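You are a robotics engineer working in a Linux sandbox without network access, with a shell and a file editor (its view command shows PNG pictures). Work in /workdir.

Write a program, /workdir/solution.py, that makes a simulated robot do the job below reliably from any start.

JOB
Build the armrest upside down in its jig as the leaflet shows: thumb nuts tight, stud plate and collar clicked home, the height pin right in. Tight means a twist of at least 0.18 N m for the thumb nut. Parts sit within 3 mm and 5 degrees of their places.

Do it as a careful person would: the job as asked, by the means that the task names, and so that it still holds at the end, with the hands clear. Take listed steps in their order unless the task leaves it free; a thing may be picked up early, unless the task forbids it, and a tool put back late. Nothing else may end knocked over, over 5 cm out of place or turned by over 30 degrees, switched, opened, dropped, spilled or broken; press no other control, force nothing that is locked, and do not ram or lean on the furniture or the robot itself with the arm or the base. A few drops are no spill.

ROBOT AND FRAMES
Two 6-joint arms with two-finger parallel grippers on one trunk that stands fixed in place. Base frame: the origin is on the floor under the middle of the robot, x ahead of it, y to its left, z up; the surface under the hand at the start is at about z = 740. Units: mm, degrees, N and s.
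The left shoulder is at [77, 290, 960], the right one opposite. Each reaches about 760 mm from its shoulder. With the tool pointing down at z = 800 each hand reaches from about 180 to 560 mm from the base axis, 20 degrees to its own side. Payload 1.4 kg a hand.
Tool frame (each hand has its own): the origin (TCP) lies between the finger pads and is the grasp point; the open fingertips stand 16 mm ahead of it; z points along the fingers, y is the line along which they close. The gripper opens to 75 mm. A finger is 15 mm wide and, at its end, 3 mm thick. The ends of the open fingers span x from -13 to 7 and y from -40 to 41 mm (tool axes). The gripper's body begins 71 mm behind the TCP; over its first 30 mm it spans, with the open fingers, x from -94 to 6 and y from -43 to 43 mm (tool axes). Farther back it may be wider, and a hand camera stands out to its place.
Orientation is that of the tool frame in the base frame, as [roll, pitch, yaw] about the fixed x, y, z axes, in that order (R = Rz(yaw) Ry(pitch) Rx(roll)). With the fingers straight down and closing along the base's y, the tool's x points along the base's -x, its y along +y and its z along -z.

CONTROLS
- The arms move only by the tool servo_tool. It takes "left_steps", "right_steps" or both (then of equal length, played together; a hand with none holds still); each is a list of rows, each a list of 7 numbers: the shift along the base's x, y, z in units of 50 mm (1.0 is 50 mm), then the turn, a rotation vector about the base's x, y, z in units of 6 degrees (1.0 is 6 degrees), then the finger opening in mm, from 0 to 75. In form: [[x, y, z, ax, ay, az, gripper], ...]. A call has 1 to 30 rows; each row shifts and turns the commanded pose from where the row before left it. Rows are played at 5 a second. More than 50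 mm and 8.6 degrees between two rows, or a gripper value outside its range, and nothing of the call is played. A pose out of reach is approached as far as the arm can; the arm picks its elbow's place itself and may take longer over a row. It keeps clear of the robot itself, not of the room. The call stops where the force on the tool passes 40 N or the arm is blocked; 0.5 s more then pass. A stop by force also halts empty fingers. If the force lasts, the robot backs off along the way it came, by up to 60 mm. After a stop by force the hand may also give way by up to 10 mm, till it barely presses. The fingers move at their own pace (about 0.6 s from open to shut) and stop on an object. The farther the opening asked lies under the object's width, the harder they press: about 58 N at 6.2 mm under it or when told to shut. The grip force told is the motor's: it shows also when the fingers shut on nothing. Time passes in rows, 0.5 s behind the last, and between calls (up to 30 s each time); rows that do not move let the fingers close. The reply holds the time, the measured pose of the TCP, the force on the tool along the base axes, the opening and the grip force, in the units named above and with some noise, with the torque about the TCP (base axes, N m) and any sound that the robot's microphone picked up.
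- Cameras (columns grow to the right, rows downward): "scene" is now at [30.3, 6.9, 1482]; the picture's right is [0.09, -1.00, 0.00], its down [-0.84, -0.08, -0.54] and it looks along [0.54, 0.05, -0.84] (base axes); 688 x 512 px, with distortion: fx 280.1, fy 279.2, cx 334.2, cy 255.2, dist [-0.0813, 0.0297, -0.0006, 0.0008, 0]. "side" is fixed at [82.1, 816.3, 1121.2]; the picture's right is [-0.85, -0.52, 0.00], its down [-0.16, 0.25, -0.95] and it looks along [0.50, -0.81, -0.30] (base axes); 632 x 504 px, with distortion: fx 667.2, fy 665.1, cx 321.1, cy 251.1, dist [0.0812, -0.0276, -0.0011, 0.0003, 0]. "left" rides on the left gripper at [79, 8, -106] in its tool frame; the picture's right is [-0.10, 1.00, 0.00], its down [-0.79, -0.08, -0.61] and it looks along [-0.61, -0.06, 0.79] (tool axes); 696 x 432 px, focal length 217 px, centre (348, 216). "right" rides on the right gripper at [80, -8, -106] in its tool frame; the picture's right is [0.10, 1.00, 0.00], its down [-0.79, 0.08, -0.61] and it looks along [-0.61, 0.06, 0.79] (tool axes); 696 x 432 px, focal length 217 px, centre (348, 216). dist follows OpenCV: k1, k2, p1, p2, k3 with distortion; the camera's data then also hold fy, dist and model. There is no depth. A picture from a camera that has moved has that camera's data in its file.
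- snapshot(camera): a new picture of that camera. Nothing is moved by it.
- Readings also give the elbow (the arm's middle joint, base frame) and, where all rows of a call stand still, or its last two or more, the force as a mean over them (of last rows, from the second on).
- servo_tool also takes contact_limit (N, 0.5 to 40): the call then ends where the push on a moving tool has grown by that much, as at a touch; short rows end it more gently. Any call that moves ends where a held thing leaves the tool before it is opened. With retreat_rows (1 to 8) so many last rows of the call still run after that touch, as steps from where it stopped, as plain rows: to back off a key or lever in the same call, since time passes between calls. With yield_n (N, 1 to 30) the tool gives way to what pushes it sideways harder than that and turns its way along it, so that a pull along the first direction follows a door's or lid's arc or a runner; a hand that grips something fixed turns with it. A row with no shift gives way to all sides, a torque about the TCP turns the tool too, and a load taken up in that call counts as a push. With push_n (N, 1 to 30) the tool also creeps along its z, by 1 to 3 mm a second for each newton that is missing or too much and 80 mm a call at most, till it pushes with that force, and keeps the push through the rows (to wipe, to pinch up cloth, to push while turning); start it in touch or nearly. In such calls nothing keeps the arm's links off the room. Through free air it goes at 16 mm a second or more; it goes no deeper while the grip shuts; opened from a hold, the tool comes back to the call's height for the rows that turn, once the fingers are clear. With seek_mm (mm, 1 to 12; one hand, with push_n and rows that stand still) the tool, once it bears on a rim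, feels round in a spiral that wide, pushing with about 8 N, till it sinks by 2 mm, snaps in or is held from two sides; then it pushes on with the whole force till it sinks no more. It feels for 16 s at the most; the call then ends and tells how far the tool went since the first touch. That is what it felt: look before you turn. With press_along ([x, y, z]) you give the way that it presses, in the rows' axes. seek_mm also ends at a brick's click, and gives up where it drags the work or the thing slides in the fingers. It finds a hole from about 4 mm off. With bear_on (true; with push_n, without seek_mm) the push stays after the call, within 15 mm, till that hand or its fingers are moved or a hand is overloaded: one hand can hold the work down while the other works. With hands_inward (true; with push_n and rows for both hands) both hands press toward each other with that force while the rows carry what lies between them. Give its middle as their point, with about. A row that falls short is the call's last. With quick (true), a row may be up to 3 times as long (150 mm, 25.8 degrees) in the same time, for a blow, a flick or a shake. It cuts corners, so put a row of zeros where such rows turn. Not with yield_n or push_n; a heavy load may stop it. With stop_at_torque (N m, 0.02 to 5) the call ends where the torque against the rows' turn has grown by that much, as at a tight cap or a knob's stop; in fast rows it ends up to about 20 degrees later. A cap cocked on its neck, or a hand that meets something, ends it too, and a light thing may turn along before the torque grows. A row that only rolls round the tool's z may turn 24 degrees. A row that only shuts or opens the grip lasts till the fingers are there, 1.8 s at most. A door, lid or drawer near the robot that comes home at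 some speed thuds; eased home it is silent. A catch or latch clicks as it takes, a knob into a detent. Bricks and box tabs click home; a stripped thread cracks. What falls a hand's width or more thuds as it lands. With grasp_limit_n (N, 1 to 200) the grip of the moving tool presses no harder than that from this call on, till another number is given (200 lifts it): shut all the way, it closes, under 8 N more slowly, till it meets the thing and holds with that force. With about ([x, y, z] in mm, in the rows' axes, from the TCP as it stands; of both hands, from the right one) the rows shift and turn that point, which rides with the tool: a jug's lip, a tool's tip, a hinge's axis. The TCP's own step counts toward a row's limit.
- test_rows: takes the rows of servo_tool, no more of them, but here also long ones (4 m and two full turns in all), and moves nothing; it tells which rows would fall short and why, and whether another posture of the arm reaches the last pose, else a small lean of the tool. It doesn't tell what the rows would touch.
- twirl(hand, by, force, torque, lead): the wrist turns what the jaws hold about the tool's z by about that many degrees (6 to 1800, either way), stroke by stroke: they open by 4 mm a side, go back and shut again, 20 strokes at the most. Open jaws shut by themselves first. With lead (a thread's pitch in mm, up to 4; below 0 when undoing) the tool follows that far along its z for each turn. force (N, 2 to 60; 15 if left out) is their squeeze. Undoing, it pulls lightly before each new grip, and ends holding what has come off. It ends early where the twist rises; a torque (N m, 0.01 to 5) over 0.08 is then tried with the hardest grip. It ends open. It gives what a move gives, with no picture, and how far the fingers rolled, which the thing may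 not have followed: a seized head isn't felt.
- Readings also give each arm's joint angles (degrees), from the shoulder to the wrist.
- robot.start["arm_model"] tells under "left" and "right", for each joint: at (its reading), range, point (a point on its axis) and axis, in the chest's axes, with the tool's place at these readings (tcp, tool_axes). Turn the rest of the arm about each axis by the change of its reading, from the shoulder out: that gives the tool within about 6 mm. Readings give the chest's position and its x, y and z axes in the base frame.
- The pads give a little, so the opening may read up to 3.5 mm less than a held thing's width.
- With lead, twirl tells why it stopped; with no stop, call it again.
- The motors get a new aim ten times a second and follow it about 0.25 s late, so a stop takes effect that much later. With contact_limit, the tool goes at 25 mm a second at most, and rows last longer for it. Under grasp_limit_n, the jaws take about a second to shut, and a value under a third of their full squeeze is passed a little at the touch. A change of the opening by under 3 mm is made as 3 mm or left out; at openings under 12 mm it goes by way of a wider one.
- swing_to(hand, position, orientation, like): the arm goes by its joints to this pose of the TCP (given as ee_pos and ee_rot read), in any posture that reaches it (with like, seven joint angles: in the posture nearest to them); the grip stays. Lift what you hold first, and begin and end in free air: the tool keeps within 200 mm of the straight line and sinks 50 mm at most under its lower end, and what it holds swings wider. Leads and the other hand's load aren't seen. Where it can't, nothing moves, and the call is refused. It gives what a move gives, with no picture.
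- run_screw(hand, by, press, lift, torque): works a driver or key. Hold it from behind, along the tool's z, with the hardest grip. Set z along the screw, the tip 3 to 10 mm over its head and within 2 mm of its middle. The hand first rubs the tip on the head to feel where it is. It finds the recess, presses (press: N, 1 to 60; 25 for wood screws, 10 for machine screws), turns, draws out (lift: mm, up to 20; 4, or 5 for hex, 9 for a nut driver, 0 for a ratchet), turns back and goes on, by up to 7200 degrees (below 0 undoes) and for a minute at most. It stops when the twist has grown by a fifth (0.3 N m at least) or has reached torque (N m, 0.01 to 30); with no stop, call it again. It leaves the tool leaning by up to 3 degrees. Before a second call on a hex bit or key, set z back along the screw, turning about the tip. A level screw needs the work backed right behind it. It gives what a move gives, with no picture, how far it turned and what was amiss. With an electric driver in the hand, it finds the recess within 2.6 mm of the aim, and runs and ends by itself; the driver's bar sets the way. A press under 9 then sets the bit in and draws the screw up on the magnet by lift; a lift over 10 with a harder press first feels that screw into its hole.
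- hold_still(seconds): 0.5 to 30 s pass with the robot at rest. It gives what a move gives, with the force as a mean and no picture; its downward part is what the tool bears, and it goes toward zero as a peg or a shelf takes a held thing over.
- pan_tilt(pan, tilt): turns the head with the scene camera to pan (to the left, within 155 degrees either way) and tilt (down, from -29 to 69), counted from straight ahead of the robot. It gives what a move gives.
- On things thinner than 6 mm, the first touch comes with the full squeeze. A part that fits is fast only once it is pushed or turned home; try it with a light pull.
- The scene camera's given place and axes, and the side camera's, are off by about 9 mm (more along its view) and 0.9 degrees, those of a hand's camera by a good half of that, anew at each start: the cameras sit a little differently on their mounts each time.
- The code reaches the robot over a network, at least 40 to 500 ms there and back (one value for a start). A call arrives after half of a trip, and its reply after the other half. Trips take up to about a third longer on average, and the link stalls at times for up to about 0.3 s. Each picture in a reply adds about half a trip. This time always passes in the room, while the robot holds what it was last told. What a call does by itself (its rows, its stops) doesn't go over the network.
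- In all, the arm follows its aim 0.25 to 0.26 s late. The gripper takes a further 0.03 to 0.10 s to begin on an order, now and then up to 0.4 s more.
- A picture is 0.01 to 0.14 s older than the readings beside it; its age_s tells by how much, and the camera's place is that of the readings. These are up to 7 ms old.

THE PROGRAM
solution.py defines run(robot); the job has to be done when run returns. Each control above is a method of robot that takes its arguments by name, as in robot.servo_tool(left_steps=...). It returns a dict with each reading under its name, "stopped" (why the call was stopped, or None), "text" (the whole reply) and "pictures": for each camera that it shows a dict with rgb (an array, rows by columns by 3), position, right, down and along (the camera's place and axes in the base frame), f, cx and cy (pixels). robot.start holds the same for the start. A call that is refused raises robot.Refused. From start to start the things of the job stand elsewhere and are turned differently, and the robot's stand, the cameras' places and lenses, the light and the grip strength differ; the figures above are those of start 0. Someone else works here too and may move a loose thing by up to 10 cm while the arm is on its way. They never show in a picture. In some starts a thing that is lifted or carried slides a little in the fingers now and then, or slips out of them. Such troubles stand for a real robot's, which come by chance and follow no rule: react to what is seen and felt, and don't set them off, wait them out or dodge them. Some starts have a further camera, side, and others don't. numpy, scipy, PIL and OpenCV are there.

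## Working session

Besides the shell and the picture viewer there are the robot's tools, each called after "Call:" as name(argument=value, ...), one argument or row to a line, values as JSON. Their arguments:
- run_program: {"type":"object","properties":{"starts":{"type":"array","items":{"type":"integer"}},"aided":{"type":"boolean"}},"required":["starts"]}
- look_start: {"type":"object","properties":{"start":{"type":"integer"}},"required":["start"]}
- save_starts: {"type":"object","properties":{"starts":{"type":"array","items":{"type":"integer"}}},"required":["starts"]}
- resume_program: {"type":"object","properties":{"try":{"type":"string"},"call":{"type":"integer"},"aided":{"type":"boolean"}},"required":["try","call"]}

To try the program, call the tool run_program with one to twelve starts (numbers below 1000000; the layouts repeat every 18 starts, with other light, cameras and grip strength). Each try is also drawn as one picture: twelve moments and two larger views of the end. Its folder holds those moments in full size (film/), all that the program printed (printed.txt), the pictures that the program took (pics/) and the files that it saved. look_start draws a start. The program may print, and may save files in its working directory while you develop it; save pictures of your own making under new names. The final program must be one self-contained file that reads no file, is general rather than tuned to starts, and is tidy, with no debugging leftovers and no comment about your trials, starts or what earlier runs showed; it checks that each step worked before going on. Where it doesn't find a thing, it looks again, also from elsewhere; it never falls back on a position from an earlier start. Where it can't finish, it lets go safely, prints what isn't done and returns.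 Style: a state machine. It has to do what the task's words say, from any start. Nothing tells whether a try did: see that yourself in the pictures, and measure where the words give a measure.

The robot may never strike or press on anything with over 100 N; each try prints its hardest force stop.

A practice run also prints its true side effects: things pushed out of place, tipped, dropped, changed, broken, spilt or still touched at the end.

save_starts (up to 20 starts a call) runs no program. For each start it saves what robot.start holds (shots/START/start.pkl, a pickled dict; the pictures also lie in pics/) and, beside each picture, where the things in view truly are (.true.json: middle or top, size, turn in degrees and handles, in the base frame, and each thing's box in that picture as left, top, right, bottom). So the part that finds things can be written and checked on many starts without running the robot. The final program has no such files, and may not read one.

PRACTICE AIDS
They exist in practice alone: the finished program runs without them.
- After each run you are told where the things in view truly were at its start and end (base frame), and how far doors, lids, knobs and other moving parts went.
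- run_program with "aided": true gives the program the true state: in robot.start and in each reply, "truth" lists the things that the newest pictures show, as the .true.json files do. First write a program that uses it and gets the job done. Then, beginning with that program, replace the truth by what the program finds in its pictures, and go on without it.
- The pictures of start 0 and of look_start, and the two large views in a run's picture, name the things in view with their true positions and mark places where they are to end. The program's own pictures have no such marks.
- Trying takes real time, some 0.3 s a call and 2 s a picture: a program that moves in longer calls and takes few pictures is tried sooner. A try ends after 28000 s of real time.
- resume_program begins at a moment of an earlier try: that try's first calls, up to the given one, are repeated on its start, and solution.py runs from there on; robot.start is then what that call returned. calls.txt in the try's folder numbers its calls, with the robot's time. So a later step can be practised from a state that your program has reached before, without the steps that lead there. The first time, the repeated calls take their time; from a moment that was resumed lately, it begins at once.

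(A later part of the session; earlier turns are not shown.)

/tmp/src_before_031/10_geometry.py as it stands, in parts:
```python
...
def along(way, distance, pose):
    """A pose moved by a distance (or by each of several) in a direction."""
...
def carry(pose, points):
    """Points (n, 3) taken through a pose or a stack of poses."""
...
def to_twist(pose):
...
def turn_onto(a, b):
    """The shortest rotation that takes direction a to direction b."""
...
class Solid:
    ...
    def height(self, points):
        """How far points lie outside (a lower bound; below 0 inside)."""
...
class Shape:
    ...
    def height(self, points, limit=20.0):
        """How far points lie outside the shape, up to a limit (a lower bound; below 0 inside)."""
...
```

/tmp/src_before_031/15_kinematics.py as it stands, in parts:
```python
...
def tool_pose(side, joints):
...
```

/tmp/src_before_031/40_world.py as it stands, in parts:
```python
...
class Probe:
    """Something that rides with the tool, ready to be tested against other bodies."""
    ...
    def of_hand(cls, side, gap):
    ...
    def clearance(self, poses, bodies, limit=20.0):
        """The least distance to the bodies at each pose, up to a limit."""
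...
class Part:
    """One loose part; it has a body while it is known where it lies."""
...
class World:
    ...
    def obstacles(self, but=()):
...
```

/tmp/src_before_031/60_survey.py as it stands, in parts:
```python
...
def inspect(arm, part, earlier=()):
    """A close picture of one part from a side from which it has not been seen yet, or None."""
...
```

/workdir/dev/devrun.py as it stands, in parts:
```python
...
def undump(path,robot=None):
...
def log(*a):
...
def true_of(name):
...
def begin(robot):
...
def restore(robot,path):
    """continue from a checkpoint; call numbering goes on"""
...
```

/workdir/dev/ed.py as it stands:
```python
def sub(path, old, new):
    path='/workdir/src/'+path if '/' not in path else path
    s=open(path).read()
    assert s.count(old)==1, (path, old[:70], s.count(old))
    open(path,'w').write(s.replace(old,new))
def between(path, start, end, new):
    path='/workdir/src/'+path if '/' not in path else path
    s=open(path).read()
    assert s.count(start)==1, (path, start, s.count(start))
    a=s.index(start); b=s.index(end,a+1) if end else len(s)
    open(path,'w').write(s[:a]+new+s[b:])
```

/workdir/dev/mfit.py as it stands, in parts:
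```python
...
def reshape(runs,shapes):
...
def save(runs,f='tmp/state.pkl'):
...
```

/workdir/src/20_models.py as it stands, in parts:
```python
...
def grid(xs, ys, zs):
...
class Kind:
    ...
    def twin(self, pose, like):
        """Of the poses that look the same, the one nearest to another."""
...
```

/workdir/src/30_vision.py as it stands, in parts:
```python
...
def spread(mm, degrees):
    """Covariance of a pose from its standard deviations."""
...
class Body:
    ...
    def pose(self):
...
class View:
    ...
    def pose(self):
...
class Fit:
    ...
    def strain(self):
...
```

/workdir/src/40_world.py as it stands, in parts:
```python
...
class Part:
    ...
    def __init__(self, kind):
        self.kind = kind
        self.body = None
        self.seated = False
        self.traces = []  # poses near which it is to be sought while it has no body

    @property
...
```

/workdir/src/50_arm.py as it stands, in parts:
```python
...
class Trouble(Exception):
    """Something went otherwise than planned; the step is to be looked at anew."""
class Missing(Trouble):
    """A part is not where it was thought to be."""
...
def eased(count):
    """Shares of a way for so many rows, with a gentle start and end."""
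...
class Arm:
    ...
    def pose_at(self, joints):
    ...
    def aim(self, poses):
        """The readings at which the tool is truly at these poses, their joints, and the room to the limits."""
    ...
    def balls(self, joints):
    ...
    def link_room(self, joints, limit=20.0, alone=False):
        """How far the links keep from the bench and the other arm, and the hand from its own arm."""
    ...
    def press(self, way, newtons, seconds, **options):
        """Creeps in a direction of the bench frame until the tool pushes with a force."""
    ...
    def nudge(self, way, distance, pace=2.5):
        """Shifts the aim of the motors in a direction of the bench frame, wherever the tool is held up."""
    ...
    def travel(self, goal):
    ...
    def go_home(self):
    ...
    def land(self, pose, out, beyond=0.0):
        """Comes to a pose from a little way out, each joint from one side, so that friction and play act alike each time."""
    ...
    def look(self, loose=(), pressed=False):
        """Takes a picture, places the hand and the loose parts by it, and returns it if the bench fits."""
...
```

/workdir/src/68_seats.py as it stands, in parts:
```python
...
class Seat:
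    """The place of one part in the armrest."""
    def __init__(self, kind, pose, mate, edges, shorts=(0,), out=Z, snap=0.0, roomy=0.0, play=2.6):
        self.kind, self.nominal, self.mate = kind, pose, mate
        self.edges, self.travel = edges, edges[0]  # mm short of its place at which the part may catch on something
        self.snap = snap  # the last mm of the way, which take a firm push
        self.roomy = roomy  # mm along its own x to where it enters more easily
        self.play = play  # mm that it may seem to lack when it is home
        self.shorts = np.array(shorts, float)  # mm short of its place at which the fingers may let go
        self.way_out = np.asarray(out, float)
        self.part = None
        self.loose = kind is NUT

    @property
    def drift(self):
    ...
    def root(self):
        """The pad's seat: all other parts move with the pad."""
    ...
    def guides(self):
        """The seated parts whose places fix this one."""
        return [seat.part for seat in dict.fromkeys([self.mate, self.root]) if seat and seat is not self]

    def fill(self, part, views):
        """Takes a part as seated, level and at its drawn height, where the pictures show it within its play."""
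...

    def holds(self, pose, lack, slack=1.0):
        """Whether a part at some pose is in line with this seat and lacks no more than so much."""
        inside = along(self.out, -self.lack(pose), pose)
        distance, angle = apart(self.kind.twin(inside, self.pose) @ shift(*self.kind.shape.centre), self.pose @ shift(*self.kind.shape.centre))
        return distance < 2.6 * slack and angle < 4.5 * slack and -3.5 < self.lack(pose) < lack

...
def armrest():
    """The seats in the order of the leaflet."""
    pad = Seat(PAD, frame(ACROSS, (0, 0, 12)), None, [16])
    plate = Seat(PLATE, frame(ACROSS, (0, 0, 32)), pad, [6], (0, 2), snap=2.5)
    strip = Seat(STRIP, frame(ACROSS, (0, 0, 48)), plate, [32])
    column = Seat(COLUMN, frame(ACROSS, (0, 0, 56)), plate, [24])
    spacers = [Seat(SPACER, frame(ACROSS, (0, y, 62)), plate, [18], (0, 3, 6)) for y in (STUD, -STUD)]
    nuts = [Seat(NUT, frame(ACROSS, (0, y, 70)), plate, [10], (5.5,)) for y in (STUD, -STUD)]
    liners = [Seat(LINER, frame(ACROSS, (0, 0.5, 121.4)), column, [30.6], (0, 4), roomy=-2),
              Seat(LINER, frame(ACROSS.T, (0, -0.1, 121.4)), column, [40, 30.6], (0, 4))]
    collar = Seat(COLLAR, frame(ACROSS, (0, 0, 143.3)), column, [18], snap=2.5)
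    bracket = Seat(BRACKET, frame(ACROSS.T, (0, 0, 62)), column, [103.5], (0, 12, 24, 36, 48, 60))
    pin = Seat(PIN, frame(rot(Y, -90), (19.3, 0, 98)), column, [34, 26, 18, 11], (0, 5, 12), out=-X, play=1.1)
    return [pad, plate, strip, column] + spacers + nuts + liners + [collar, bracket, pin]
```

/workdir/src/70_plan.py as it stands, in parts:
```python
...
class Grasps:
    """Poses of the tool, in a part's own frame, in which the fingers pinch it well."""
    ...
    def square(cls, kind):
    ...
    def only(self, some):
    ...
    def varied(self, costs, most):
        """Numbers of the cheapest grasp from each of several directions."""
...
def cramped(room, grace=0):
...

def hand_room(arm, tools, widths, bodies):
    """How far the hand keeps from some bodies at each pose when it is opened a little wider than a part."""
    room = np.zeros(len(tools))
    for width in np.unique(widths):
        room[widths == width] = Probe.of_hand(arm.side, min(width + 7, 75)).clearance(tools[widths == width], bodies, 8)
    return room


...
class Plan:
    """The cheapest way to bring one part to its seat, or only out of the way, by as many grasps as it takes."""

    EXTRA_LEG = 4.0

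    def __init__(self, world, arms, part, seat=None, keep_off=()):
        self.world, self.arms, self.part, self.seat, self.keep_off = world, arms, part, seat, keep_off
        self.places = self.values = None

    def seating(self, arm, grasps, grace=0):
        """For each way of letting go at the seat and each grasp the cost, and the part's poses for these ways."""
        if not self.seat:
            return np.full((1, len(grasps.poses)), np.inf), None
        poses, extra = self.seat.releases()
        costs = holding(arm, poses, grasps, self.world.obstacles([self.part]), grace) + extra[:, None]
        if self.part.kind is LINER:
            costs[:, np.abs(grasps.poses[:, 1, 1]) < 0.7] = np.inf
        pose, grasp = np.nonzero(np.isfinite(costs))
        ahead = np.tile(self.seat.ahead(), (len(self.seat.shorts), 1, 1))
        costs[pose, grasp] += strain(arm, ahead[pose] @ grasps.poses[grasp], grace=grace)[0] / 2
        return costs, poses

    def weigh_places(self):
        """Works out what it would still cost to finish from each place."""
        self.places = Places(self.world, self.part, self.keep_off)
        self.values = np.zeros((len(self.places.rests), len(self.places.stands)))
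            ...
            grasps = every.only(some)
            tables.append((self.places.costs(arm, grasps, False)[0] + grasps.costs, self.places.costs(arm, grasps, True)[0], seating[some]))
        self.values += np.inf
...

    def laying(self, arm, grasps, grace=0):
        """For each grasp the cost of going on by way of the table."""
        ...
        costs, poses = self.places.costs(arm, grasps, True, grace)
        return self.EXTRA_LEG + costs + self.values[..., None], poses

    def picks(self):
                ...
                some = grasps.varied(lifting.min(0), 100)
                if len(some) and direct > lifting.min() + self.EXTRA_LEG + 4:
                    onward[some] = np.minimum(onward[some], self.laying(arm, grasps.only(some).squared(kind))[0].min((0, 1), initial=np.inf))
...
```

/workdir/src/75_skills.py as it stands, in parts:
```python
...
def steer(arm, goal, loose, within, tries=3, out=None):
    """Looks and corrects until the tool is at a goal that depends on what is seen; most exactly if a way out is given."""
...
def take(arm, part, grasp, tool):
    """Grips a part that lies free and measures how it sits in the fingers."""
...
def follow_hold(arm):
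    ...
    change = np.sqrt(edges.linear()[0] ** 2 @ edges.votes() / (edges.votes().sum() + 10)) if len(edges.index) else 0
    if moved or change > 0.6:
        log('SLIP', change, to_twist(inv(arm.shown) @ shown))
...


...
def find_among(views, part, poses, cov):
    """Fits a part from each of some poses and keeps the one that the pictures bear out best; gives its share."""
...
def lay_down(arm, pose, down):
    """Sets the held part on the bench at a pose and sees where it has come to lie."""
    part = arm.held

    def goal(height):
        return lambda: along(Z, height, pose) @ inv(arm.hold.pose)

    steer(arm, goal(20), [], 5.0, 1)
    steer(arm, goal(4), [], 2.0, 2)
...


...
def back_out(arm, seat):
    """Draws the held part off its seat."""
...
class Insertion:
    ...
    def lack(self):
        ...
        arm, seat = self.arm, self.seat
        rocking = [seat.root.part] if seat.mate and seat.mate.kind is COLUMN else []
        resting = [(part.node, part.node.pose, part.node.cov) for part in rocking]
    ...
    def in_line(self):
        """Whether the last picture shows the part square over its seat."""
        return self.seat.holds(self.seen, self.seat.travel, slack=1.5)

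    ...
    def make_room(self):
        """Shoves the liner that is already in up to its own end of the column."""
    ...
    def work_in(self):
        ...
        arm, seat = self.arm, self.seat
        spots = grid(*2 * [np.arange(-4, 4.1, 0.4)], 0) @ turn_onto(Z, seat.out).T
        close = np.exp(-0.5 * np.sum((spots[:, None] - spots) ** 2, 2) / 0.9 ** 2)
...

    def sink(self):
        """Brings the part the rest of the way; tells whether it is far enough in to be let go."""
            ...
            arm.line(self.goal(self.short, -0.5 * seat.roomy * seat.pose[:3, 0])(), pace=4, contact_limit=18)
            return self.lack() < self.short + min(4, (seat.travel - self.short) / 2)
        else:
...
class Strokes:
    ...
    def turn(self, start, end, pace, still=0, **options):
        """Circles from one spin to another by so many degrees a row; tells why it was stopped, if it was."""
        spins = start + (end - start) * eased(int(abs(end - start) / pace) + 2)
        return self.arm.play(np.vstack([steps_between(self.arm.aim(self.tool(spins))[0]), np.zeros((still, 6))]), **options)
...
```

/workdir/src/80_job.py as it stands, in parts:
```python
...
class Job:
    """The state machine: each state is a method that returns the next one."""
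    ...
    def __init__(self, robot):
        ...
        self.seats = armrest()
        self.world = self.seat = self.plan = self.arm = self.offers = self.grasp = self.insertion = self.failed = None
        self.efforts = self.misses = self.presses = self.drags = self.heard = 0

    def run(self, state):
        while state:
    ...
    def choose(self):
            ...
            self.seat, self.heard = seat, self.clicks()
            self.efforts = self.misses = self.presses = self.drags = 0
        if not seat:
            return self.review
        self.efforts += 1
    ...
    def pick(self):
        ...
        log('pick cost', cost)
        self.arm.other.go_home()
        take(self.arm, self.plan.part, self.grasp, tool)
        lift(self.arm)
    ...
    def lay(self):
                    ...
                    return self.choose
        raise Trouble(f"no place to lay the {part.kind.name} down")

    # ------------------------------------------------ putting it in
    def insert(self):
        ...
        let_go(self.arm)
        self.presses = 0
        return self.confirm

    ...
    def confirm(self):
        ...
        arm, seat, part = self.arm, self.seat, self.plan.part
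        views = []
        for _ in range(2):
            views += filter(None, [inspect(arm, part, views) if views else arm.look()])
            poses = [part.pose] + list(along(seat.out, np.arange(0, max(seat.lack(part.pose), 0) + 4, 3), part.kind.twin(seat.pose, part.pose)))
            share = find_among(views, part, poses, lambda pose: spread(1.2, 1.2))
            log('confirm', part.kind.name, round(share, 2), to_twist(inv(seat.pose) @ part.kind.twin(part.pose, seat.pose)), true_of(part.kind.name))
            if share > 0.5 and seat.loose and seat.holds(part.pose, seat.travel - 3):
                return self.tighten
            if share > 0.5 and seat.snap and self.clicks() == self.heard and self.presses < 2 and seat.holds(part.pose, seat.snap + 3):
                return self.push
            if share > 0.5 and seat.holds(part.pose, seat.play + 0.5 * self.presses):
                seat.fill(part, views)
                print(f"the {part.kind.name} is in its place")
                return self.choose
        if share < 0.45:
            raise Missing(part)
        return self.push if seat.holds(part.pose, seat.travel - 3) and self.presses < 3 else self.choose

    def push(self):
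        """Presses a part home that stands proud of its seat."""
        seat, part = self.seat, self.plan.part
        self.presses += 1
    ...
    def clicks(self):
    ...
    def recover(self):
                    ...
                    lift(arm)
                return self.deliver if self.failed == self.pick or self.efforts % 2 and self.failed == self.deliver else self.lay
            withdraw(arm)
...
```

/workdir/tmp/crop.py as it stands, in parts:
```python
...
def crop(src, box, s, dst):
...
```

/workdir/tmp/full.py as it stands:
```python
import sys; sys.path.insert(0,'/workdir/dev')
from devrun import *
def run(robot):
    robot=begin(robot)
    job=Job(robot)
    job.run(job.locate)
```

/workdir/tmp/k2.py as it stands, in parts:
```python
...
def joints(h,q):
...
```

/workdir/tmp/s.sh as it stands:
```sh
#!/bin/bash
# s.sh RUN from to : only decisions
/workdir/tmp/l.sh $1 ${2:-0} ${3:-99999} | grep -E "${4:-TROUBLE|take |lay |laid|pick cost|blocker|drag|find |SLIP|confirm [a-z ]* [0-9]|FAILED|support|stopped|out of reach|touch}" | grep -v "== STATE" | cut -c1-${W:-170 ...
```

```bash
cd /workdir; W=130 tmp/s.sh 032_start26 1002 1110 "take|lay|laid|pick cost" ; timeout 200 python tmp/t14.py 'runs/032_start26/cp/1051_pick*' | grep -v "^  "; cat src/15_kinematics.py | sed -n '/def link_balls/,$p'; cat > tmp/t15.py <<'E'
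import sys; sys.path.insert(0,'/workdir/dev')
from lib import *
import glob
job,name=undump(glob.glob('runs/032_start18/cp/0569_rec*')[0])
arm=job.arms[1]; print(arm.joints, to_twist(arm.pose))
c,r=arm.balls(arm.joints[None])
for body in job.world.obstacles():
    h=body.shape.height(carry(inv(body.pose),c),200)[0]-r
    if h.min()<25: print([k.name for k in KINDS if k.shape is body.shape][:1],h.argmin(),h)
print(c[0].round(),r)
E
timeout 100 python tmp/t15.py; grep -A14 "^# 569 " runs/032_start18/raw.txt | cut -c1-200 | grep -E "joint|elbow"
```

```text
[1002 1892 171] pick cost 10.012135389351641
[1002 1892 171] take slide liner grasp [20.91 0 43.83 179.32 0 -15.69] skew 0
[1016 1913 172] lay 8.90182191650932 [-209.28 39 0 -0 -0 -140]
[1025 1927 173] laid 0.74 [-209.16 38.76 -0 0 -0 -139.35] [([525.0, -219.0, 768.0], 81.0, 0), ([339.0, 29.0, 760.0], -140.0, 0)]
[1025 1927 175] pick cost 9.778711641456079
[1026 1933 175] take slide liner grasp [17.09 -0 43.83 -179.32 -0 -15.69] skew 0
[1041 1954 177] lay 8.892220727610201 [-157.57 301.21 0 0 0 100]
[1051 1969 178] laid 0.75 [-157.64 301.88 -0 -0 0 99.09] [([525.0, -219.0, 768.0], 81.0, 0), ([399.0, 316.0, 760.0], 99.0, 0)]
[1051 1969 179] pick cost 9.764418079306676
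[1051 1969 179] take slide liner grasp [17.09 -0 43.83 -179.32 -0 -15.69] skew 0
[1064 1984 180] lay 8.905591530762088 [-157.57 301.21 0 0 0 100]
[1073 1995 181] laid 0.77 [-158.96 301.68 -0 -0 0 100.3] [([525.0, -219.0, 768.0], 81.0, 0), ([397.0, 315.0, 760.0], 101.0, 0)]
[1073 1995 182] pick cost 9.762669608105918
[1073 1995 182] take slide liner grasp [17.09 -0 43.83 -179.32 -0 -15.69] skew 0
[1089 2015 184] lay 8.907792506355245 [-157.57 301.21 0 0 0 100]
[1099 2027 184] laid 0.75 [-158.54 301.94 -0 -0 0 99] [([525.0, -219.0, 768.0], 81.0, 0), ([398.0, 316.0, 760.0], 99.0, 0)]
[1099 2027 186] pick cost 9.758099118653917
[1099 2027 186] take slide liner grasp [17.09 -0 43.83 -179.32 -0 -15.69] skew 0
slide liner [-542.85   -4.   -740.     -0.     -0.     -0.37]
part [ -34.93 -232.05    8.      0.      0.     80.45]
 pick 10.2 right [  7.09   0.    43.83   0.   170.     0.  ] [inf inf]
 pick 10.3 right [ 10.24   0.    43.34   0.   160.     0.  ] [inf inf]
 pick 10.4 right [ 14.     9.91  43.83 122.05 122.05 -10.68] [inf inf]
 values [ 4.68 15.71  5.32  6.54 14.78   inf] [[-160.0, -345.0], [-160.0, 180.0], [-175.0, 90.0], [-190.0, -240.0], [-220.0, -420.0], [-250.0, -315.0], [-250.0, 150.0]]
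part [-157.64  301.88   -0.     -0.      0.     99.09]
 pick 9.8 left [  17.09   -0.     43.83 -179.32   -0.    -15.69] [inf inf]
 pick 9.8 left [ 14.   0.  44. 180.   0.  -0.] [inf inf]
 pick 9.8 left [  10.91    0.     43.83   -0.   -170.     -0.  ] [inf inf]
 values [ 4.71 15.66  5.29  6.54 14.78   inf] [[-160.0, 315.0], [-160.0, 210.0], [-160.0, -300.0], [-160.0, -420.0], [-175.0, 120.0], [-220.0, 30.0], [-220.0, -225.0]]
def link_balls(side, joints):
    """Centres and radii of balls that cover the arm from the shoulder to the wrist."""
    shoulder, elbow, pitch, centre = np.moveaxis(joint_places(side, joints), -2, 0)
    back = -(rot(Z, joints[..., 0]) @ rot(Y, joints[..., 1:4].sum(-1)))[..., 0]
    centres = ([shoulder + share * (elbow - shoulder) for share in (0, 0.25, 0.5, 0.75, 1)]
               + [elbow + share * (pitch - elbow) for share in (0.2, 0.4, 0.6, 0.8, 1)]
               + [(pitch + centre) / 2 + 20 * back, centre, centre + 50 * back])
    return np.stack(centres, -2), np.array([55, 45, 45, 45, 50, 70, 60, 50, 45, 45, 48, 42, 40.0])
[ 40.    55.01  77.73  43.09  24.71 -41.48] [ -40.2  -144.81   39.44 -117.03  129.05  -38.64]
[] 15 [145.   155.   155.   155.   150.   130.   140.   150.   155.   155.   152.   133.43 139.07  69.42   5.47  -7.55 121.42]
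[] 14 [145.   155.   155.   155.   150.   130.   140.   150.   155.   155.   141.84 112.62 117.29  45.2  -21.35 -19.35 109.06]
[] 0 [-55.    -7.11  46.33 109.61 150.   130.   140.   150.   155.   155.   152.   158.   160.   145.   130.   150.   165.  ]
['arm pad'] 14 [145.   155.   155.   155.   150.   130.   140.   150.   155.   155.   134.07 107.81 103.17  40.81 -25.44 -17.73 118.58]
['stud plate'] 14 [145.   155.   155.   155.   150.   130.   140.   150.   155.   145.95 105.35  85.85  78.52  24.51 -26.41  -1.66 126.21]
['glide strip'] 14 [145.   155.   155.   155.   150.   130.   140.   150.   155.   155.   119.42  96.15  86.88  30.66 -29.94   3.51 124.17]
['arm column'] 14 [145.   155.   155.   155.   150.   130.   140.   150.   128.1   81.61  38.68  37.88   4.26  11.58 -32.32   5.16 121.06]
['spacer'] 14 [145.   155.   155.   155.   150.   130.   140.   150.   155.   151.18 110.63  88.59  81.7   24.5  -25.93  16.77 125.22]
['thumb nut'] 15 [145.   155.   155.   155.   150.   130.   140.   150.   155.   155.   152.   139.52 160.    76.39  16.68 -17.03  93.1 ]
['slide liner'] 14 [145.   155.   155.   155.   150.   130.   140.   150.   155.   155.   146.3  110.87 142.35  52.7    1.37   3.23  88.34]
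[[-427. -331.  220.]
 [-386. -296.  258.]
 [-344. -262.  296.]
 [-303. -227.  334.]
 [-261. -193.  371.]
 [-227. -165.  347.]
 [-193. -136.  323.]
 [-159. -108.  298.]
 [-125.  -80.  274.]
 [ -91.  -52.  249.]
 [ -74.  -38.  214.]
 [ -87.  -49.  175.]
 [ -49.  -17.  179.]
 [ -69.  -64.  124.]
 [ -52.  -83.   75.]
 [ -45. -129.   42.]
 [ -96. -181.  156.]] [55. 45. 45. 45. 50. 70. 60. 50. 45. 45. 48. 42. 40. 55. 70. 50. 35.]
left_joint angles: [-24.8, -5.0, 0.0, 111.9, 73.2, 90.9, 0.7]
left_elbow: [57.0, 299.1, 1223.0]
```

```bash
cd /workdir; cat >> tmp/t15.py <<'E'
j=arm.joints; corr=arm.pose_at(j)@inv(job.world.base@tool_pose(arm.side,j))
print((carry(corr,c[0])-c[0]).round(1)[9:13])
job,name=undump(glob.glob('runs/032_start26/cp/1051_pick*')[0])
seat=job.seat; part=job.offers[0].plan.part; plan=Plan(job.world,job.arms,part,seat); every=Grasps.square(part.kind); arm=job.arms[0]
s=plan.seating(arm,every)[0].min(0)+every.costs; g=every.only(every.varied(s,4)); tools=part.pose@g.poses
cost,j=strain(arm,tools); print(cost,j,strain(arm,tools,False)[0],arm.link_room(j,8,alone=True))
for b in job.world.obstacles([part]): 
    h=hand_room(arm,tools,g.widths,[b])
    if h.min()<8: print([k.name for k in KINDS if k.shape is b.shape][:1],b is job.world.stand,b is job.world.room,b is job.world.bench,h)
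E
timeout 100 python tmp/t15.py | tail -9; grep -A22 "^# 569 " runs/032_start18/raw.txt | cut -c1-200 | grep -E "right_joint|right_elbow"; sed -n '1,/def link_balls/p' src/15_kinematics.py | head -40
```

```text
[[ 5.3 -2.8  3.3]
 [ 3.2 -3.2  2.2]
 [ 2.6 -5.4  3.1]
 [ 0.7 -3.1  0.5]]
[0.72  inf 1.06  inf] [[ 27.12  45.37 108.53  40.03  36.27 -68.44]
 [ 23.9   44.08 106.51  53.69  56.38 117.19]
 [ 29.66  52.63 103.23  46.2   44.39 -61.29]
 [ 31.73  63.84  91.68  89.53  65.7  157.02]] [0.74  inf 1.1   inf] [-21.95 -12.28 -50.89 -38.41]
[] False True False [ -4.09  -9.4   -4.1  -56.29]
right_joint angles: [40.0, 55.0, 0.0, 77.7, 43.1, 114.7, -41.5]
right_elbow: [241.2, -148.0, 1110.9]
# ---------------------------------------------------------------- the arms

SIDES = {"left": 1, "right": -1}
SHOULDER, UPPER_ARM, FOREARM, FOREARM_BEND, WRIST = 20.0, 264.0, 252.2, 13.76, 74.0
STRETCH = UPPER_ARM + FOREARM - 5.0  # nearer to a straight elbow the arm does not follow steadily
WRIST_TO_TCP = np.array([44.0, 0.0, 166.3])
JOINT_RANGE = np.array([[-148, 148], [-88, 118], [2, 175], [-88, 88], [-88, 88], [-118, 118]], float)
DOWN = np.diag([-1.0, 1.0, -1.0])


def arm_base(side):
    return np.array([60.0, 300.0 * SIDES[side], 960.0])


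def joints_of(side, reply):
    """The six moving joints: swing, shoulder, elbow, wrist pitch, wrist yaw and roll."""
    read, sign = reply[side + "_joint angles"], -SIDES[side]
    return np.array([sign * read[0], read[1], read[3], read[4], sign * (read[5] - 90), sign * read[6]])


def pose_of(side, reply):
    return frame(Rotation.from_euler("xyz", reply[side + "_ee_rot"], degrees=True).as_matrix(), reply[side + "_ee_pos"])


def joint_places(side, joints):
    """Shoulder, elbow, wrist pitch joint and wrist centre, for one set of joints or a stack."""
    slope = np.radians(np.cumsum(joints[..., 1:4], -1) - [0, FOREARM_BEND, 0])
    links = np.array([UPPER_ARM, FOREARM, WRIST])
    out = SHOULDER + np.cumsum(np.insert(links * np.sin(slope), 0, 0, -1), -1)
    up = np.cumsum(np.insert(links * np.cos(slope), 0, 0, -1), -1)
    swing = np.radians(joints[..., :1])
    return arm_base(side) + np.stack([out * np.cos(swing), out * np.sin(swing), up], -1)


def tool_pose(side, joints):
    joints = np.asarray(joints, float)
    turn = (rot(Z, joints[..., 0]) @ rot(Y, joints[..., 1:4].sum(-1))
            @ rot(X, joints[..., 4]) @ rot(Z, joints[..., 5]))
    return frame(turn, joint_places(side, joints)[..., 3, :] + turn @ WRIST_TO_TCP)
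```

```bash
cd /workdir; grep -h -i "snap\|click\|thud" runs/032_start*/raw.txt | grep -v "^#" | sort | uniq -c | cut -c1-200; cat > tmp/e1.py <<'E'
import sys; sys.path.insert(0,'/workdir/dev')
from ed import *
P,S,K,J,A,N='src/70_plan.py','src/68_seats.py','src/75_skills.py','src/80_job.py','src/50_arm.py','src/15_kinematics.py'
sub(N,"45, 45, 48, 42, 40.0]","45, 45, 51, 46, 47.0]")
# ---- plan
between(P,"def hand_room(","ASIDE = ",'''def hand_room(arm, tools, widths, bodies, wider=7):
    """How far the hand keeps from some bodies at each pose when it is opened a little wider than a part."""
    room = np.zeros(len(tools))
    for width in np.unique(widths):
        room[widths == width] = Probe.of_hand(arm.side, min(width + wider, 75)).clearance(tools[widths == width], bodies, 8)
    return room


def posing(arm, tools, widths, bodies, grace=0, shut=False):
    """The cost of having the open hand, and if asked also the shut one, at each of some poses."""
    costs = np.full(len(tools), np.inf)
    some = np.flatnonzero(tools[:, 2, 2] < 0.2)
    cost, joints = strain(arm, tools[some], grace=grace)
    some, joints, cost = (values[np.isfinite(cost)] for values in (some, joints, cost))
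    room = np.minimum(hand_room(arm, tools[some], widths[some], bodies), arm.link_room(joints, 8, alone=True))
    if shut:
        room = np.minimum(room, 1 + 2 * hand_room(arm, tools[some], widths[some], bodies, -3))
    costs[some] = cost + cramped(room, grace)
    return costs


def holding(arm, poses, grasps, bodies, grace=0, shut=False):
    """The cost of holding a part at each of some poses by each of some grasps."""
    tools = (poses[:, None] @ grasps.poses).reshape(-1, 4, 4)
    return posing(arm, tools, np.tile(grasps.widths, len(poses)), bodies, grace, shut).reshape(len(poses), len(grasps.poses))


''')
sub(P,'''    EXTRA_LEG = 4.0

    def __init__(self, world, arms, part, seat=None, keep_off=()):
        self.world, self.arms, self.part, self.seat, self.keep_off = world, arms, part, seat, keep_off
''','''    def __init__(self, world, arms, part, seat=None, keep_off=()):
        self.world, self.arms, self.part, self.seat, self.keep_off = world, arms, part, seat, keep_off
        self.extra_leg = 4.0 + 3 * max(part.lays - 1, 0)
''')
sub(P,"self.world.obstacles([self.part]), grace) + extra[:, None]","self.world.obstacles([self.part]), grace, shut=True) + extra[:, None]")
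between(P,"            tables.append((self.places.costs(arm, grasps, False)","    def laying(",'''            lift = self.places.costs(arm, grasps, False)[0] + grasps.costs
            tables.append((lift, self.places.costs(arm, grasps, True)[0], self.finishing(arm, grasps, lift, seating[some])))
        self.values += np.inf
        for _ in range(2):
            self.values = np.min([np.minimum(finish, (lift + self.extra_leg + 2 + (drop + self.values[..., None]).min((0, 1))).min(2))
                                  for lift, drop, finish in tables], 0)
        self.values += self.arms[0].dice.uniform(0, 1.5 * max(self.part.lays - 1, 0), self.values.shape)

    def finishing(self, arm, grasps, lift, seating):
        """For each place the cost of one last grasp, with the most promising ones worked out exactly."""
        rough = lift + seating
        rough[rough > np.sort(rough, 2)[..., :3].max(2, keepdims=True)] = np.inf
        rest, stand, grasp = np.unravel_index(np.argsort(rough, None)[:min(np.isfinite(rough).sum(), 900)], rough.shape)
        tools = self.places.stands[stand] @ self.places.rests[rest] @ grasps.poses[grasp]
        exact = posing(arm, tools, grasps.widths[grasp], self.world.obstacles([self.part]), grace=-1) + strain(arm, along(Z, 25, tools))[0] / 2
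        costs = np.full(rough.shape, np.inf)
        costs[rest, stand, grasp] = exact + grasps.costs[grasp] + seating[grasp]
        return costs.min(2)

''')
sub(P,"return self.EXTRA_LEG + costs","return self.extra_leg + costs")
sub(P,"lifting.min() + self.EXTRA_LEG + 4","lifting.min() + self.extra_leg + 4")
sub('src/40_world.py','''        self.seated = False
        self.traces = []''','''        self.seated = False
        self.lays = 0  # how often it has been laid down in order to be taken anew
        self.traces = []''')
# ---- seats
sub(S,'''        """The seated parts whose places fix this one."""
        return [seat.part for seat in dict.fromkeys([self.mate, self.root]) if seat and seat is not self]''','''        """The seated part whose place fixes this one."""
        return [self.root.part] if self.mate else []''')
sub(S,"plate, [32])","plate, [32], (0, 3, 6))")
sub(S,"column, [30.6], (0, 4), roomy=-2)","column, [30.6], (0, 4, 8), roomy=-2)")
sub(S,"column, [40, 30.6], (0, 4))","column, [40, 30.6], (0, 4, 8))")
# ---- skills
sub(K,"change > 0.6:","change > 0.9:")
sub(K,"eased(int(abs(end - start) / pace) + 2)","eased(int(abs(end - start) / pace) + 3)")
sub(K,"return self.lack() < self.short + min(4, (seat.travel - self.short) / 2)","return self.lack() < max(self.short + 4, seat.travel / 3)")
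between(K,"        spots = grid(*2 * [np.arange(-4, 4.1, 0.4)], 0)","    def sink(",'''        spots = grid(*2 * [np.arange(-5.2, 5.3, 0.4)], 0) @ turn_onto(Z, seat.out).T
        close = np.exp(-0.5 * np.sum((spots[:, None] - spots) ** 2, 2) / 0.9 ** 2)
        odds = sum(share * np.exp(-0.5 * np.sum(spots ** 2, 1) / width ** 2) for share, width in ((1, 1.3), (0.12, 3)))
        spots = spots + seat.roomy * seat.pose[:3, 0]
        for attempt in range(self.TRIES):
            if seat.kind is LINER and not seat.roomy and attempt % 4 == 0:
                self.make_room()
            spot = np.argmax(close @ odds)
            hover = self.goal(seat.travel + 3.5, spots[spot])
            arm.land(hover(), seat.out)
            steer(arm, hover, seat.guides, 0.9, 1 if attempt else 3, seat.out)
            arm.land(hover(), seat.out, beyond=3.5 + max(self.depth, 5))
            may_seek = seat.kind is not PIN and attempt >= (3 if seat.on_column else 1)
            if (self.feed() or may_seek and self.seek() and self.feed()) and self.sink():
                return True
            odds *= 1 - 0.8 * close[spot]
            back_out(arm, seat)
        return False

    def seek(self):
        """Lets the arm feel round for the opening; tells whether the part sank."""
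        return "sank" in (self.arm.press(-self.seat.out, 8, 1, seek_mm=4) or "")

    def feed(self):
        """Moves the part past each edge on which it may catch; tells whether it followed."""
        lack, edges = self.lack(), self.seat.edges
        for before, edge in zip(edges[:1] + edges, edges):
            if edge < before and self.short <= edge - self.depth and lack > edge - self.depth:
                self.arm.nudge(-self.seat.out, before - edge)
                lack = self.lack()
            if self.short <= edge - self.depth and lack > edge - self.depth / 2 or not self.in_line():
                return False
        return True

''')
sub(K,"rocking = [seat.root.part] if seat.mate and seat.mate.kind is COLUMN else []","rocking = seat.guides if seat.on_column else []")
sub(K,"return self.seat.holds(self.seen, self.seat.travel, slack=1.5)","return self.seat.holds(self.seen, self.seat.travel)")
sub(S,"        self.loose = kind is NUT\n","        self.loose = kind is NUT\n        self.on_column = bool(mate) and mate.kind is COLUMN\n")
sub(S,"def holds(self, pose, lack, slack=1.0):","def holds(self, pose, lack):")
sub(S,"distance < 2.6 * slack and angle < 4.5 * slack and","distance < 5 and angle < 8 and")
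sub(K,'''    part = arm.held

    def goal(height):
        return lambda: along(Z, height, pose) @ inv(arm.hold.pose)
''','''    part = arm.held
    part.lays += 1

    def goal(height):
        return lambda: along(Z, height, pose) @ inv(arm.hold.pose)
''')
# ---- job
sub(J,"self.insertion = self.failed = None","self.insertion = self.origin = self.failed = None")
sub(J,"        self.efforts = self.misses = self.presses = self.drags = self.heard = 0\n","        self.efforts = self.misses = self.presses = self.drags = self.heard = 0\n        self.entered = False  # whether the part was seen to go into its seat\n")
sub(J,"            self.efforts = self.misses = self.presses = self.drags = 0\n","            self.efforts = self.misses = self.presses = self.drags = 0\n            self.entered = False\n")
sub(J,'''        self.arm.other.go_home()
        take(self.arm''','''        self.origin, self.entered = self.plan.part.pose, False
        self.arm.other.go_home()
        take(self.arm''')
sub(J,'''        raise Trouble(f"no place to lay the {part.kind.name} down")
''','''        return self.put_back

    def put_back(self):
        """Lays the held part where it was taken from."""
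        arm = self.arm
        arm.travel(arm.aim(along(Z, 20, self.origin) @ inv(arm.hold.pose))[1])
        lay_down(arm, self.origin, -self.origin[2, :3])
        self.misses += 1
        return self.choose
''')
sub(J,"        self.presses = 0\n        return self.confirm","        self.presses, self.entered = 0, True\n        return self.confirm")
between(J,"        views = []\n        for _ in range(2):","    def push(",'''        views = []
        for enough in (0.5, 0.5, 0.3 if self.entered else 0.42):
            views += filter(None, [inspect(arm, part, views) if views else arm.look()])
            poses = [part.pose] + list(along(seat.out, np.arange(0, max(seat.lack(part.pose), 0) + 4, 3), part.kind.twin(seat.pose, part.pose)))
            share = find_among(views, part, poses, lambda pose: spread(1.2, 1.2))
            log('confirm', part.kind.name, round(share, 2), to_twist(inv(seat.pose) @ part.kind.twin(part.pose, seat.pose)), true_of(part.kind.name))
            if share < enough:
                continue
            if seat.loose and seat.holds(part.pose, seat.travel - 3):
                return self.tighten
            if seat.snap and self.clicks() == self.heard and self.presses < 2 and seat.holds(part.pose, seat.snap + 3):
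                return self.push
            if seat.holds(part.pose, seat.play + 0.5 * self.presses):
                seat.fill(part, views)
                print(f"the {part.kind.name} is in its place")
                return self.choose
            if len(views) > 1:
                return self.push if seat.holds(part.pose, seat.travel - 3) and self.presses < 3 else self.choose
        raise Missing(part)

''')
sub(J,"return self.deliver if self.failed == self.pick or self.efforts % 2 and self.failed == self.deliver else self.lay","return self.lay if self.failed == self.insert or self.efforts % 2 and self.failed != self.pick else self.deliver")
E
python tmp/e1.py; grep -n "slack=\|EXTRA_LEG" src/7*.py src/68*.py src/80*.py
cat >> dev/devrun.py <<'E'
Part.lays=0; Job.entered=False; Job.origin=None; Plan.extra_leg=4.0
Seat.on_column=property(lambda s: bool(s.mate) and s.mate.kind is COLUMN, lambda s,v: None)
def refresh(job):
    for a,b in zip(job.seats,armrest()):
        for k in ('nominal','edges','travel','snap','roomy','play','shorts'): setattr(a,k,getattr(b,k))
E
cat dev/lib.py | head -20
```

```text
      7 heard: snap
import sys
sys.path.insert(0,'/workdir/dev')
from devrun import *
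from ds import load,sheet
def overlay(view,box=None,s=2,gamma=.8,bodies=None,raw=False):
    if box is None: box=(0,0,*view.size)
    box=[int(b) for b in box]
    pad=200; im=cv2.copyMakeBorder(view.rgb,pad,pad,pad,pad,cv2.BORDER_CONSTANT)
    im=im[max(box[1]+pad,0):box[3]+pad,max(box[0]+pad,0):box[2]+pad]
    if im.size==0: return np.zeros((8,8,3),np.uint8)
    im=(255*(im/255.)**gamma).astype(np.uint8)
    im=cv2.resize(im,None,fx=s,fy=s,interpolation=cv2.INTER_CUBIC)
    if raw: return im
    for b in (view.bodies if bodies is None else bodies):
        m=Match(view,b,3,spacing=max(1.5,5/s))
        if not len(m.index): continue
        miss,vote=m.nearest(np.zeros(len(m.index)),.8)
        for p,v in zip(m.pixels,vote):
            c=(0,255,0) if v>.4 else (255,0,255)
            q=((p-box[:2]+.5)*s-.5)
```

```bash
cd /workdir; timeout 200 python tmp/t14.py 'runs/032_start26/cp/1051_pick*' | grep -v "^  " | cut -c1-150; cat > tmp/res.sh <<'E'
#!/bin/bash
# res.sh RUN CALL [state] : solution.py resumes from a checkpoint (full run if the robot's time is 0)
cp=$(ls /workdir/runs/$1/cp/$(printf %04d $2)_${3:-}* | head -1); echo $cp
cat > /workdir/solution.py <<F
import sys; sys.path.insert(0,'/workdir/dev')
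from devrun import *
def run(robot):
    robot=begin(robot)
    if robot.t==0:
        job=Job(robot); return job.run(job.locate)
    job,state=restore(robot,'$cp'); refresh(job)
    job.run(state)
F
E
chmod +x tmp/res.sh; tmp/res.sh 032_start18 837 choose
```

```text
slide liner [-542.85   -4.   -740.     -0.     -0.     -0.37]
part [ -34.93 -232.05    8.      0.      0.     80.45]
 pick 10.1 right [  7.09   0.    43.83   0.   170.     0.  ] [inf inf]
 pick 10.2 right [ 10.24   0.    43.34   0.   160.     0.  ] [inf inf]
 pick 10.3 right [ 14.     9.91  43.83 122.05 122.05 -10.68] [inf inf]
 values [ 4.58 15.11  4.66  6.64 14.72   inf] [[-160.0, -345.0], [-160.0, 180.0], [-175.0, 90.0], [-190.0, -240.0], [-220.0, -420.0], [-250.0, -315.0]
part [-157.64  301.88   -0.     -0.      0.     99.09]
 pick 9.7 left [  17.09   -0.     43.83 -179.32   -0.    -15.69] [inf inf]
 pick 9.7 left [ 14.   0.  44. 180.   0.  -0.] [inf inf]
 pick 9.8 left [  10.91    0.     43.83   -0.   -170.     -0.  ] [inf inf]
 values [ 4.63 15.13  4.7   6.63 14.76   inf] [[-160.0, 315.0], [-160.0, 210.0], [-160.0, -300.0], [-160.0, -420.0], [-175.0, 120.0], [-220.0, 30.0], 
/workdir/runs/032_start18/cp/0837_choose.pkl
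```

Call:
resume_program(
  try="032_start18",
  call=837,
  aided=true,
)

```text
start 18: the program ran to its end; ended at 1854 s after 200 calls; force stops 0; side effects: none; picture: runs/034_start18/film.png
truly, at the start (base frame, mm): arm pad middle [615.0, 75.0, 753.0], turned 73.0 degrees; glide strip middle [608.0, 325.0, 760.0], turned -91.0 degrees; arm column middle [517.0, 351.0, 796.0], turned -119.0 degrees; spacer middle [582.0, -268.0, 752.0], turned -125.0 degrees; slide liner middle [396.0, -79.0, 760.0], turned -33.0 degrees; spacer middle [620.0, -169.0, 752.0], turned -123.0 degrees; slide liner middle [547.0, -176.0, 768.0], turned -26.0 degrees; seat bracket middle [551.0, -325.0, 767.0], turned -8.0 degrees; height pin middle [593.0, -225.0, 770.0], turned -90.0 degrees; stud plate middle [417.0, 357.0, 767.0], turned -94.0 degrees; thumb nut middle [453.0, -124.0, 761.0], turned -2.0 degrees; thumb nut middle [413.0, -325.0, 760.0], turned -90.0 degrees; column collar middle [465.0, -278.0, 759.0], turned -89.0 degrees; lever paddle middle [473.0, 624.0, 768.0], turned 90.0 degrees; height lever middle [413.0, 645.0, 771.0], turned 180.0 degrees; spring guide middle [543.0, 550.0, 756.0], turned -90.0 degrees
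truly, at the end (base frame, mm): arm pad middle [508.0, 50.0, 765.0], turned 90.0 degrees; glide strip middle [509.0, 50.0, 792.0], turned -90.0 degrees; arm column middle [509.0, 51.0, 844.0], turned -90.0 degrees; spacer middle [508.0, 117.0, 806.0], turned 142.0 degrees; slide liner middle [509.0, 37.0, 882.0], turned -90.0 degrees; spacer middle [508.0, -15.0, 806.0], turned 35.0 degrees; slide liner middle [509.0, 66.0, 882.0], turned 90.0 degrees; seat bracket middle [549.0, 52.0, 869.0], turned -90.0 degrees; height pin middle [503.0, 51.0, 838.0], turned -89.0 degrees; stud plate middle [508.0, 50.0, 796.0], turned -90.0 degrees; thumb nut middle [508.0, -16.0, 822.0], turned -65.0 degrees; thumb nut middle [508.0, 116.0, 822.0], turned 175.0 degrees; column collar middle [509.0, 51.0, 895.0], turned -90.0 degrees; lever paddle middle [473.0, 624.0, 768.0], turned 90.0 degrees; height lever middle [413.0, 645.0, 771.0], turned 180.0 degrees; spring guide middle [543.0, 550.0, 756.0], turned -90.0 degrees
the slide liner is in its place
the slide liner is in its place
the column collar is in its place
the seat bracket is in its place
the height pin is in its place
the armrest is built
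```

View /workdir/runs/034_start18/film.png

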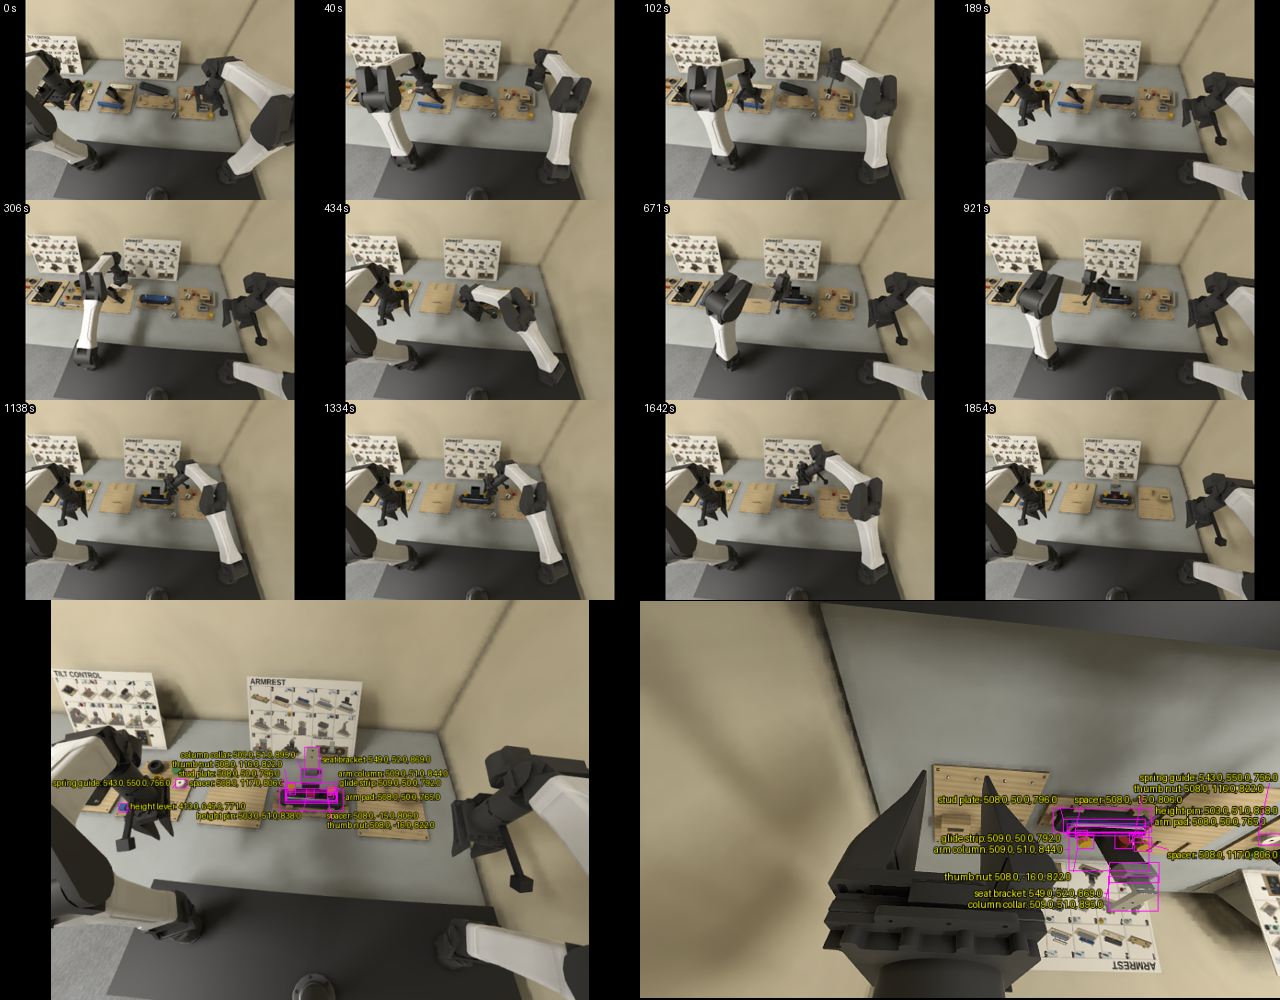

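```bash
cd /workdir; for k in liner collar bracket pin; do python tmp/ins.py 034_start18 $k; done | cut -c1-190; grep -h "review\|snap" runs/034_start18/log.txt | sed -E 's/ +/ /g' | cut -c1-200
```

```text
837 take slide liner grasp [14.57 0. 42.57 0. 130. 0.] skew 0
849 hold [-1.66 0.16 0.95 -0.34 -0.27 -0.18] bias [-0.09 0.02 0.03 0.02 0.24 -0.06] False
       858: -2.0 -0.7 24.3 T508,64,906/1 | 860: -0.2 -0.8 8.3 T509,65,890/1
863 confirm slide liner 0.8 [0.45 -0.49 0.31 -0.08 -0.12 -0.43] [([396, -79, 760], -33, 180), ([509, 65, 882], 89, 0)]
863 take slide liner grasp [16.07 0. -0.43 61.56 0. -169.14] skew 0
880 hold [-0.18 -0.14 0.59 -0.14 -0.05 0.05] bias [0.09 -0.04 -0.09 -0.2 -0.28 -0.01] False
891 laid 0.76 [-157.61 -240.4 0. -62.03 -73.64 -62.02] [([347, -170, 754], -82, 90), ([509, 65, 882], 89, 0)]
891 take slide liner grasp [27.43 0. 42.57 163.14 0. -76.07] skew 0
904 hold [0.35 -0.11 -0.25 0.02 0.3 -0.18] bias [0.07 -0.03 0.01 -0.05 0.05 -0.02] False
       924: 1.3 0.2 34.2 T508,38,915/1 | 926: 0.2 0.4 23.3 T508,37,904/1 | 928: 0.0 0.6 9.4 T508,37,890/1
931 confirm slide liner 0.76 [0.01 0.03 0.32 0.07 -0.42 0.45] [([508, 38, 882], -90, 0), ([509, 66, 882], 90, 0)]
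931 take column collar grasp [-0. 7.07 23.43 104.09 104.09 -37.89] skew 0
942 hold [-0.58 0.12 0.9 0.03 -0.34 0.02] bias [-0.02 0.22 0.03 0.44 0.01 0.] False
       953: -0.5 -1.0 11.5 T509,51,906/0 | 955: 0.3 -0.8 1.8 T510,51,896/0
957 SLIP 1.0232025117285315 [-0.04 1.09 0.09 3.45 0.2 0.04]
       957: 0.1 -0.3 0.8 T513,51,896/1
961 confirm column collar 0.74 [0.35 0.08 0.57 0.12 0.22 0.29] [([509, 51, 895], -90, 0)]
961 take seat bracket grasp [10.34 26.24 130.95 58.63 -83.74 -83.74] skew 0
972 hold [0.38 -0.01 1.27 0.05 0.09 0.15] bias [0.12 -0.06 0.03 0.06 0.03 -0.1] False
       981: 0.0 0.0 99.0 T548,52,968/0 | 984: -1.4 0.8 0.1 T548,52,870/1
988 confirm seat bracket 0.76 [-2.01 1.12 -0.27 -0.19 0.56 0.35] [([549, 52, 869], -90, 0)]
988 take height pin grasp [8.43 0. 48.57 -0. -130. -0.] skew 0
1000 hold [-0.77 -0.02 0.02 0.08 -0.26 0.09] bias [0.04 0.02 -0.06 0.02 -0.05 -0.] False
       1009: -0.2 0.1 27.5 T476,51,838/89 | 1011: 0.2 0.7 20.0 T484,52,838/89 | 1013: -0.3 0.8 12.5 T491,52,838/89 | 1015: -0.3 0.8 12.3 T491,52,838/89
1018 confirm height pin 0.8 [-0.09 -0.5 15.34 0.51 -0.27 0.] [([491, 51, 837], -87, 94)]
1020 confirm height pin 0.59 [-0.7 -0.17 12.53 0.61 -1.43 0.] [([491, 51, 837], -87, 94)]
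1020 touch left [-56.81 1.54 100.4 -40.04 122.76 -35.36] 2.847749728725503
1032 confirm height pin 0.97 [-0.16 0.03 3.06 -0.02 -0.13 0.] [([503, 51, 838], -89, 91)]
1034 confirm height pin 0.85 [-0.55 0.48 0.53 -0.18 -0.32 0.] [([503, 51, 838], -89, 91)]
[ 956 1709 17] servo r 12 [0. 0. 0. 0. 0. 0.] g 0.0 {'push_n': 27.0} -> [503.2 60.6 909.8] F [-10.2 -3.8 26.2] T [ 0.04 0.79 -0.03] gap 63.1 57.9 heard: snap | stops so far: 1
[1034 1844 30] == STATE review 
[1036 1848 30] review [ 0.35 -0.27 0.34 0.51 0.33 -0.24]
```

```bash
cd /workdir; ls runs/034_start18/film | tr '\n' ' '; python -c "
from PIL import Image
im=Image.open('runs/034_start18/film.png'); a=im.crop((270,735,360,825)).resize((540,540),Image.BICUBIC); b=im.crop((1030,790,1180,925)).resize((600,540),Image.BICUBIC)
c=Image.new('RGB',(1140,540)); c.paste(a,(0,0)); c.paste(b,(540,0)); c.save('tmp/a.png')"
cp tmp/full.py solution.py
```

```text
00_0s.png 01_40s.png 02_102s.png 03_189s.png 04_306s.png 05_434s.png 06_671s.png 07_921s.png 08_1138s.png 09_1334s.png 10_1642s.png 11_1854s.png 
```

View /workdir/tmp/a.png

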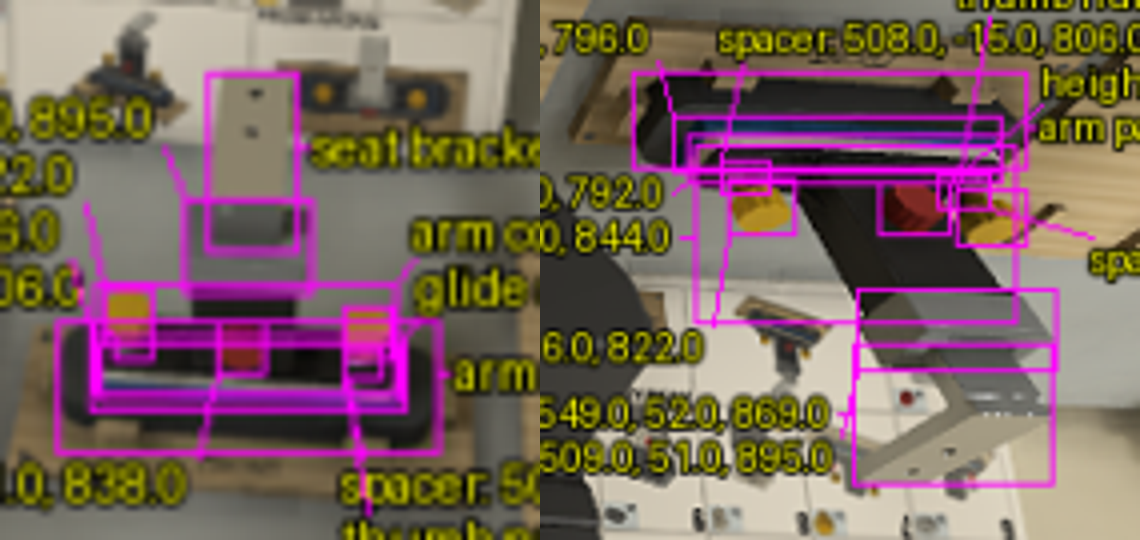

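```bash
cd /workdir; rm -rf runs/031_* runs/032_start{12,17,20,24,26}
```

```text
(no output)
```

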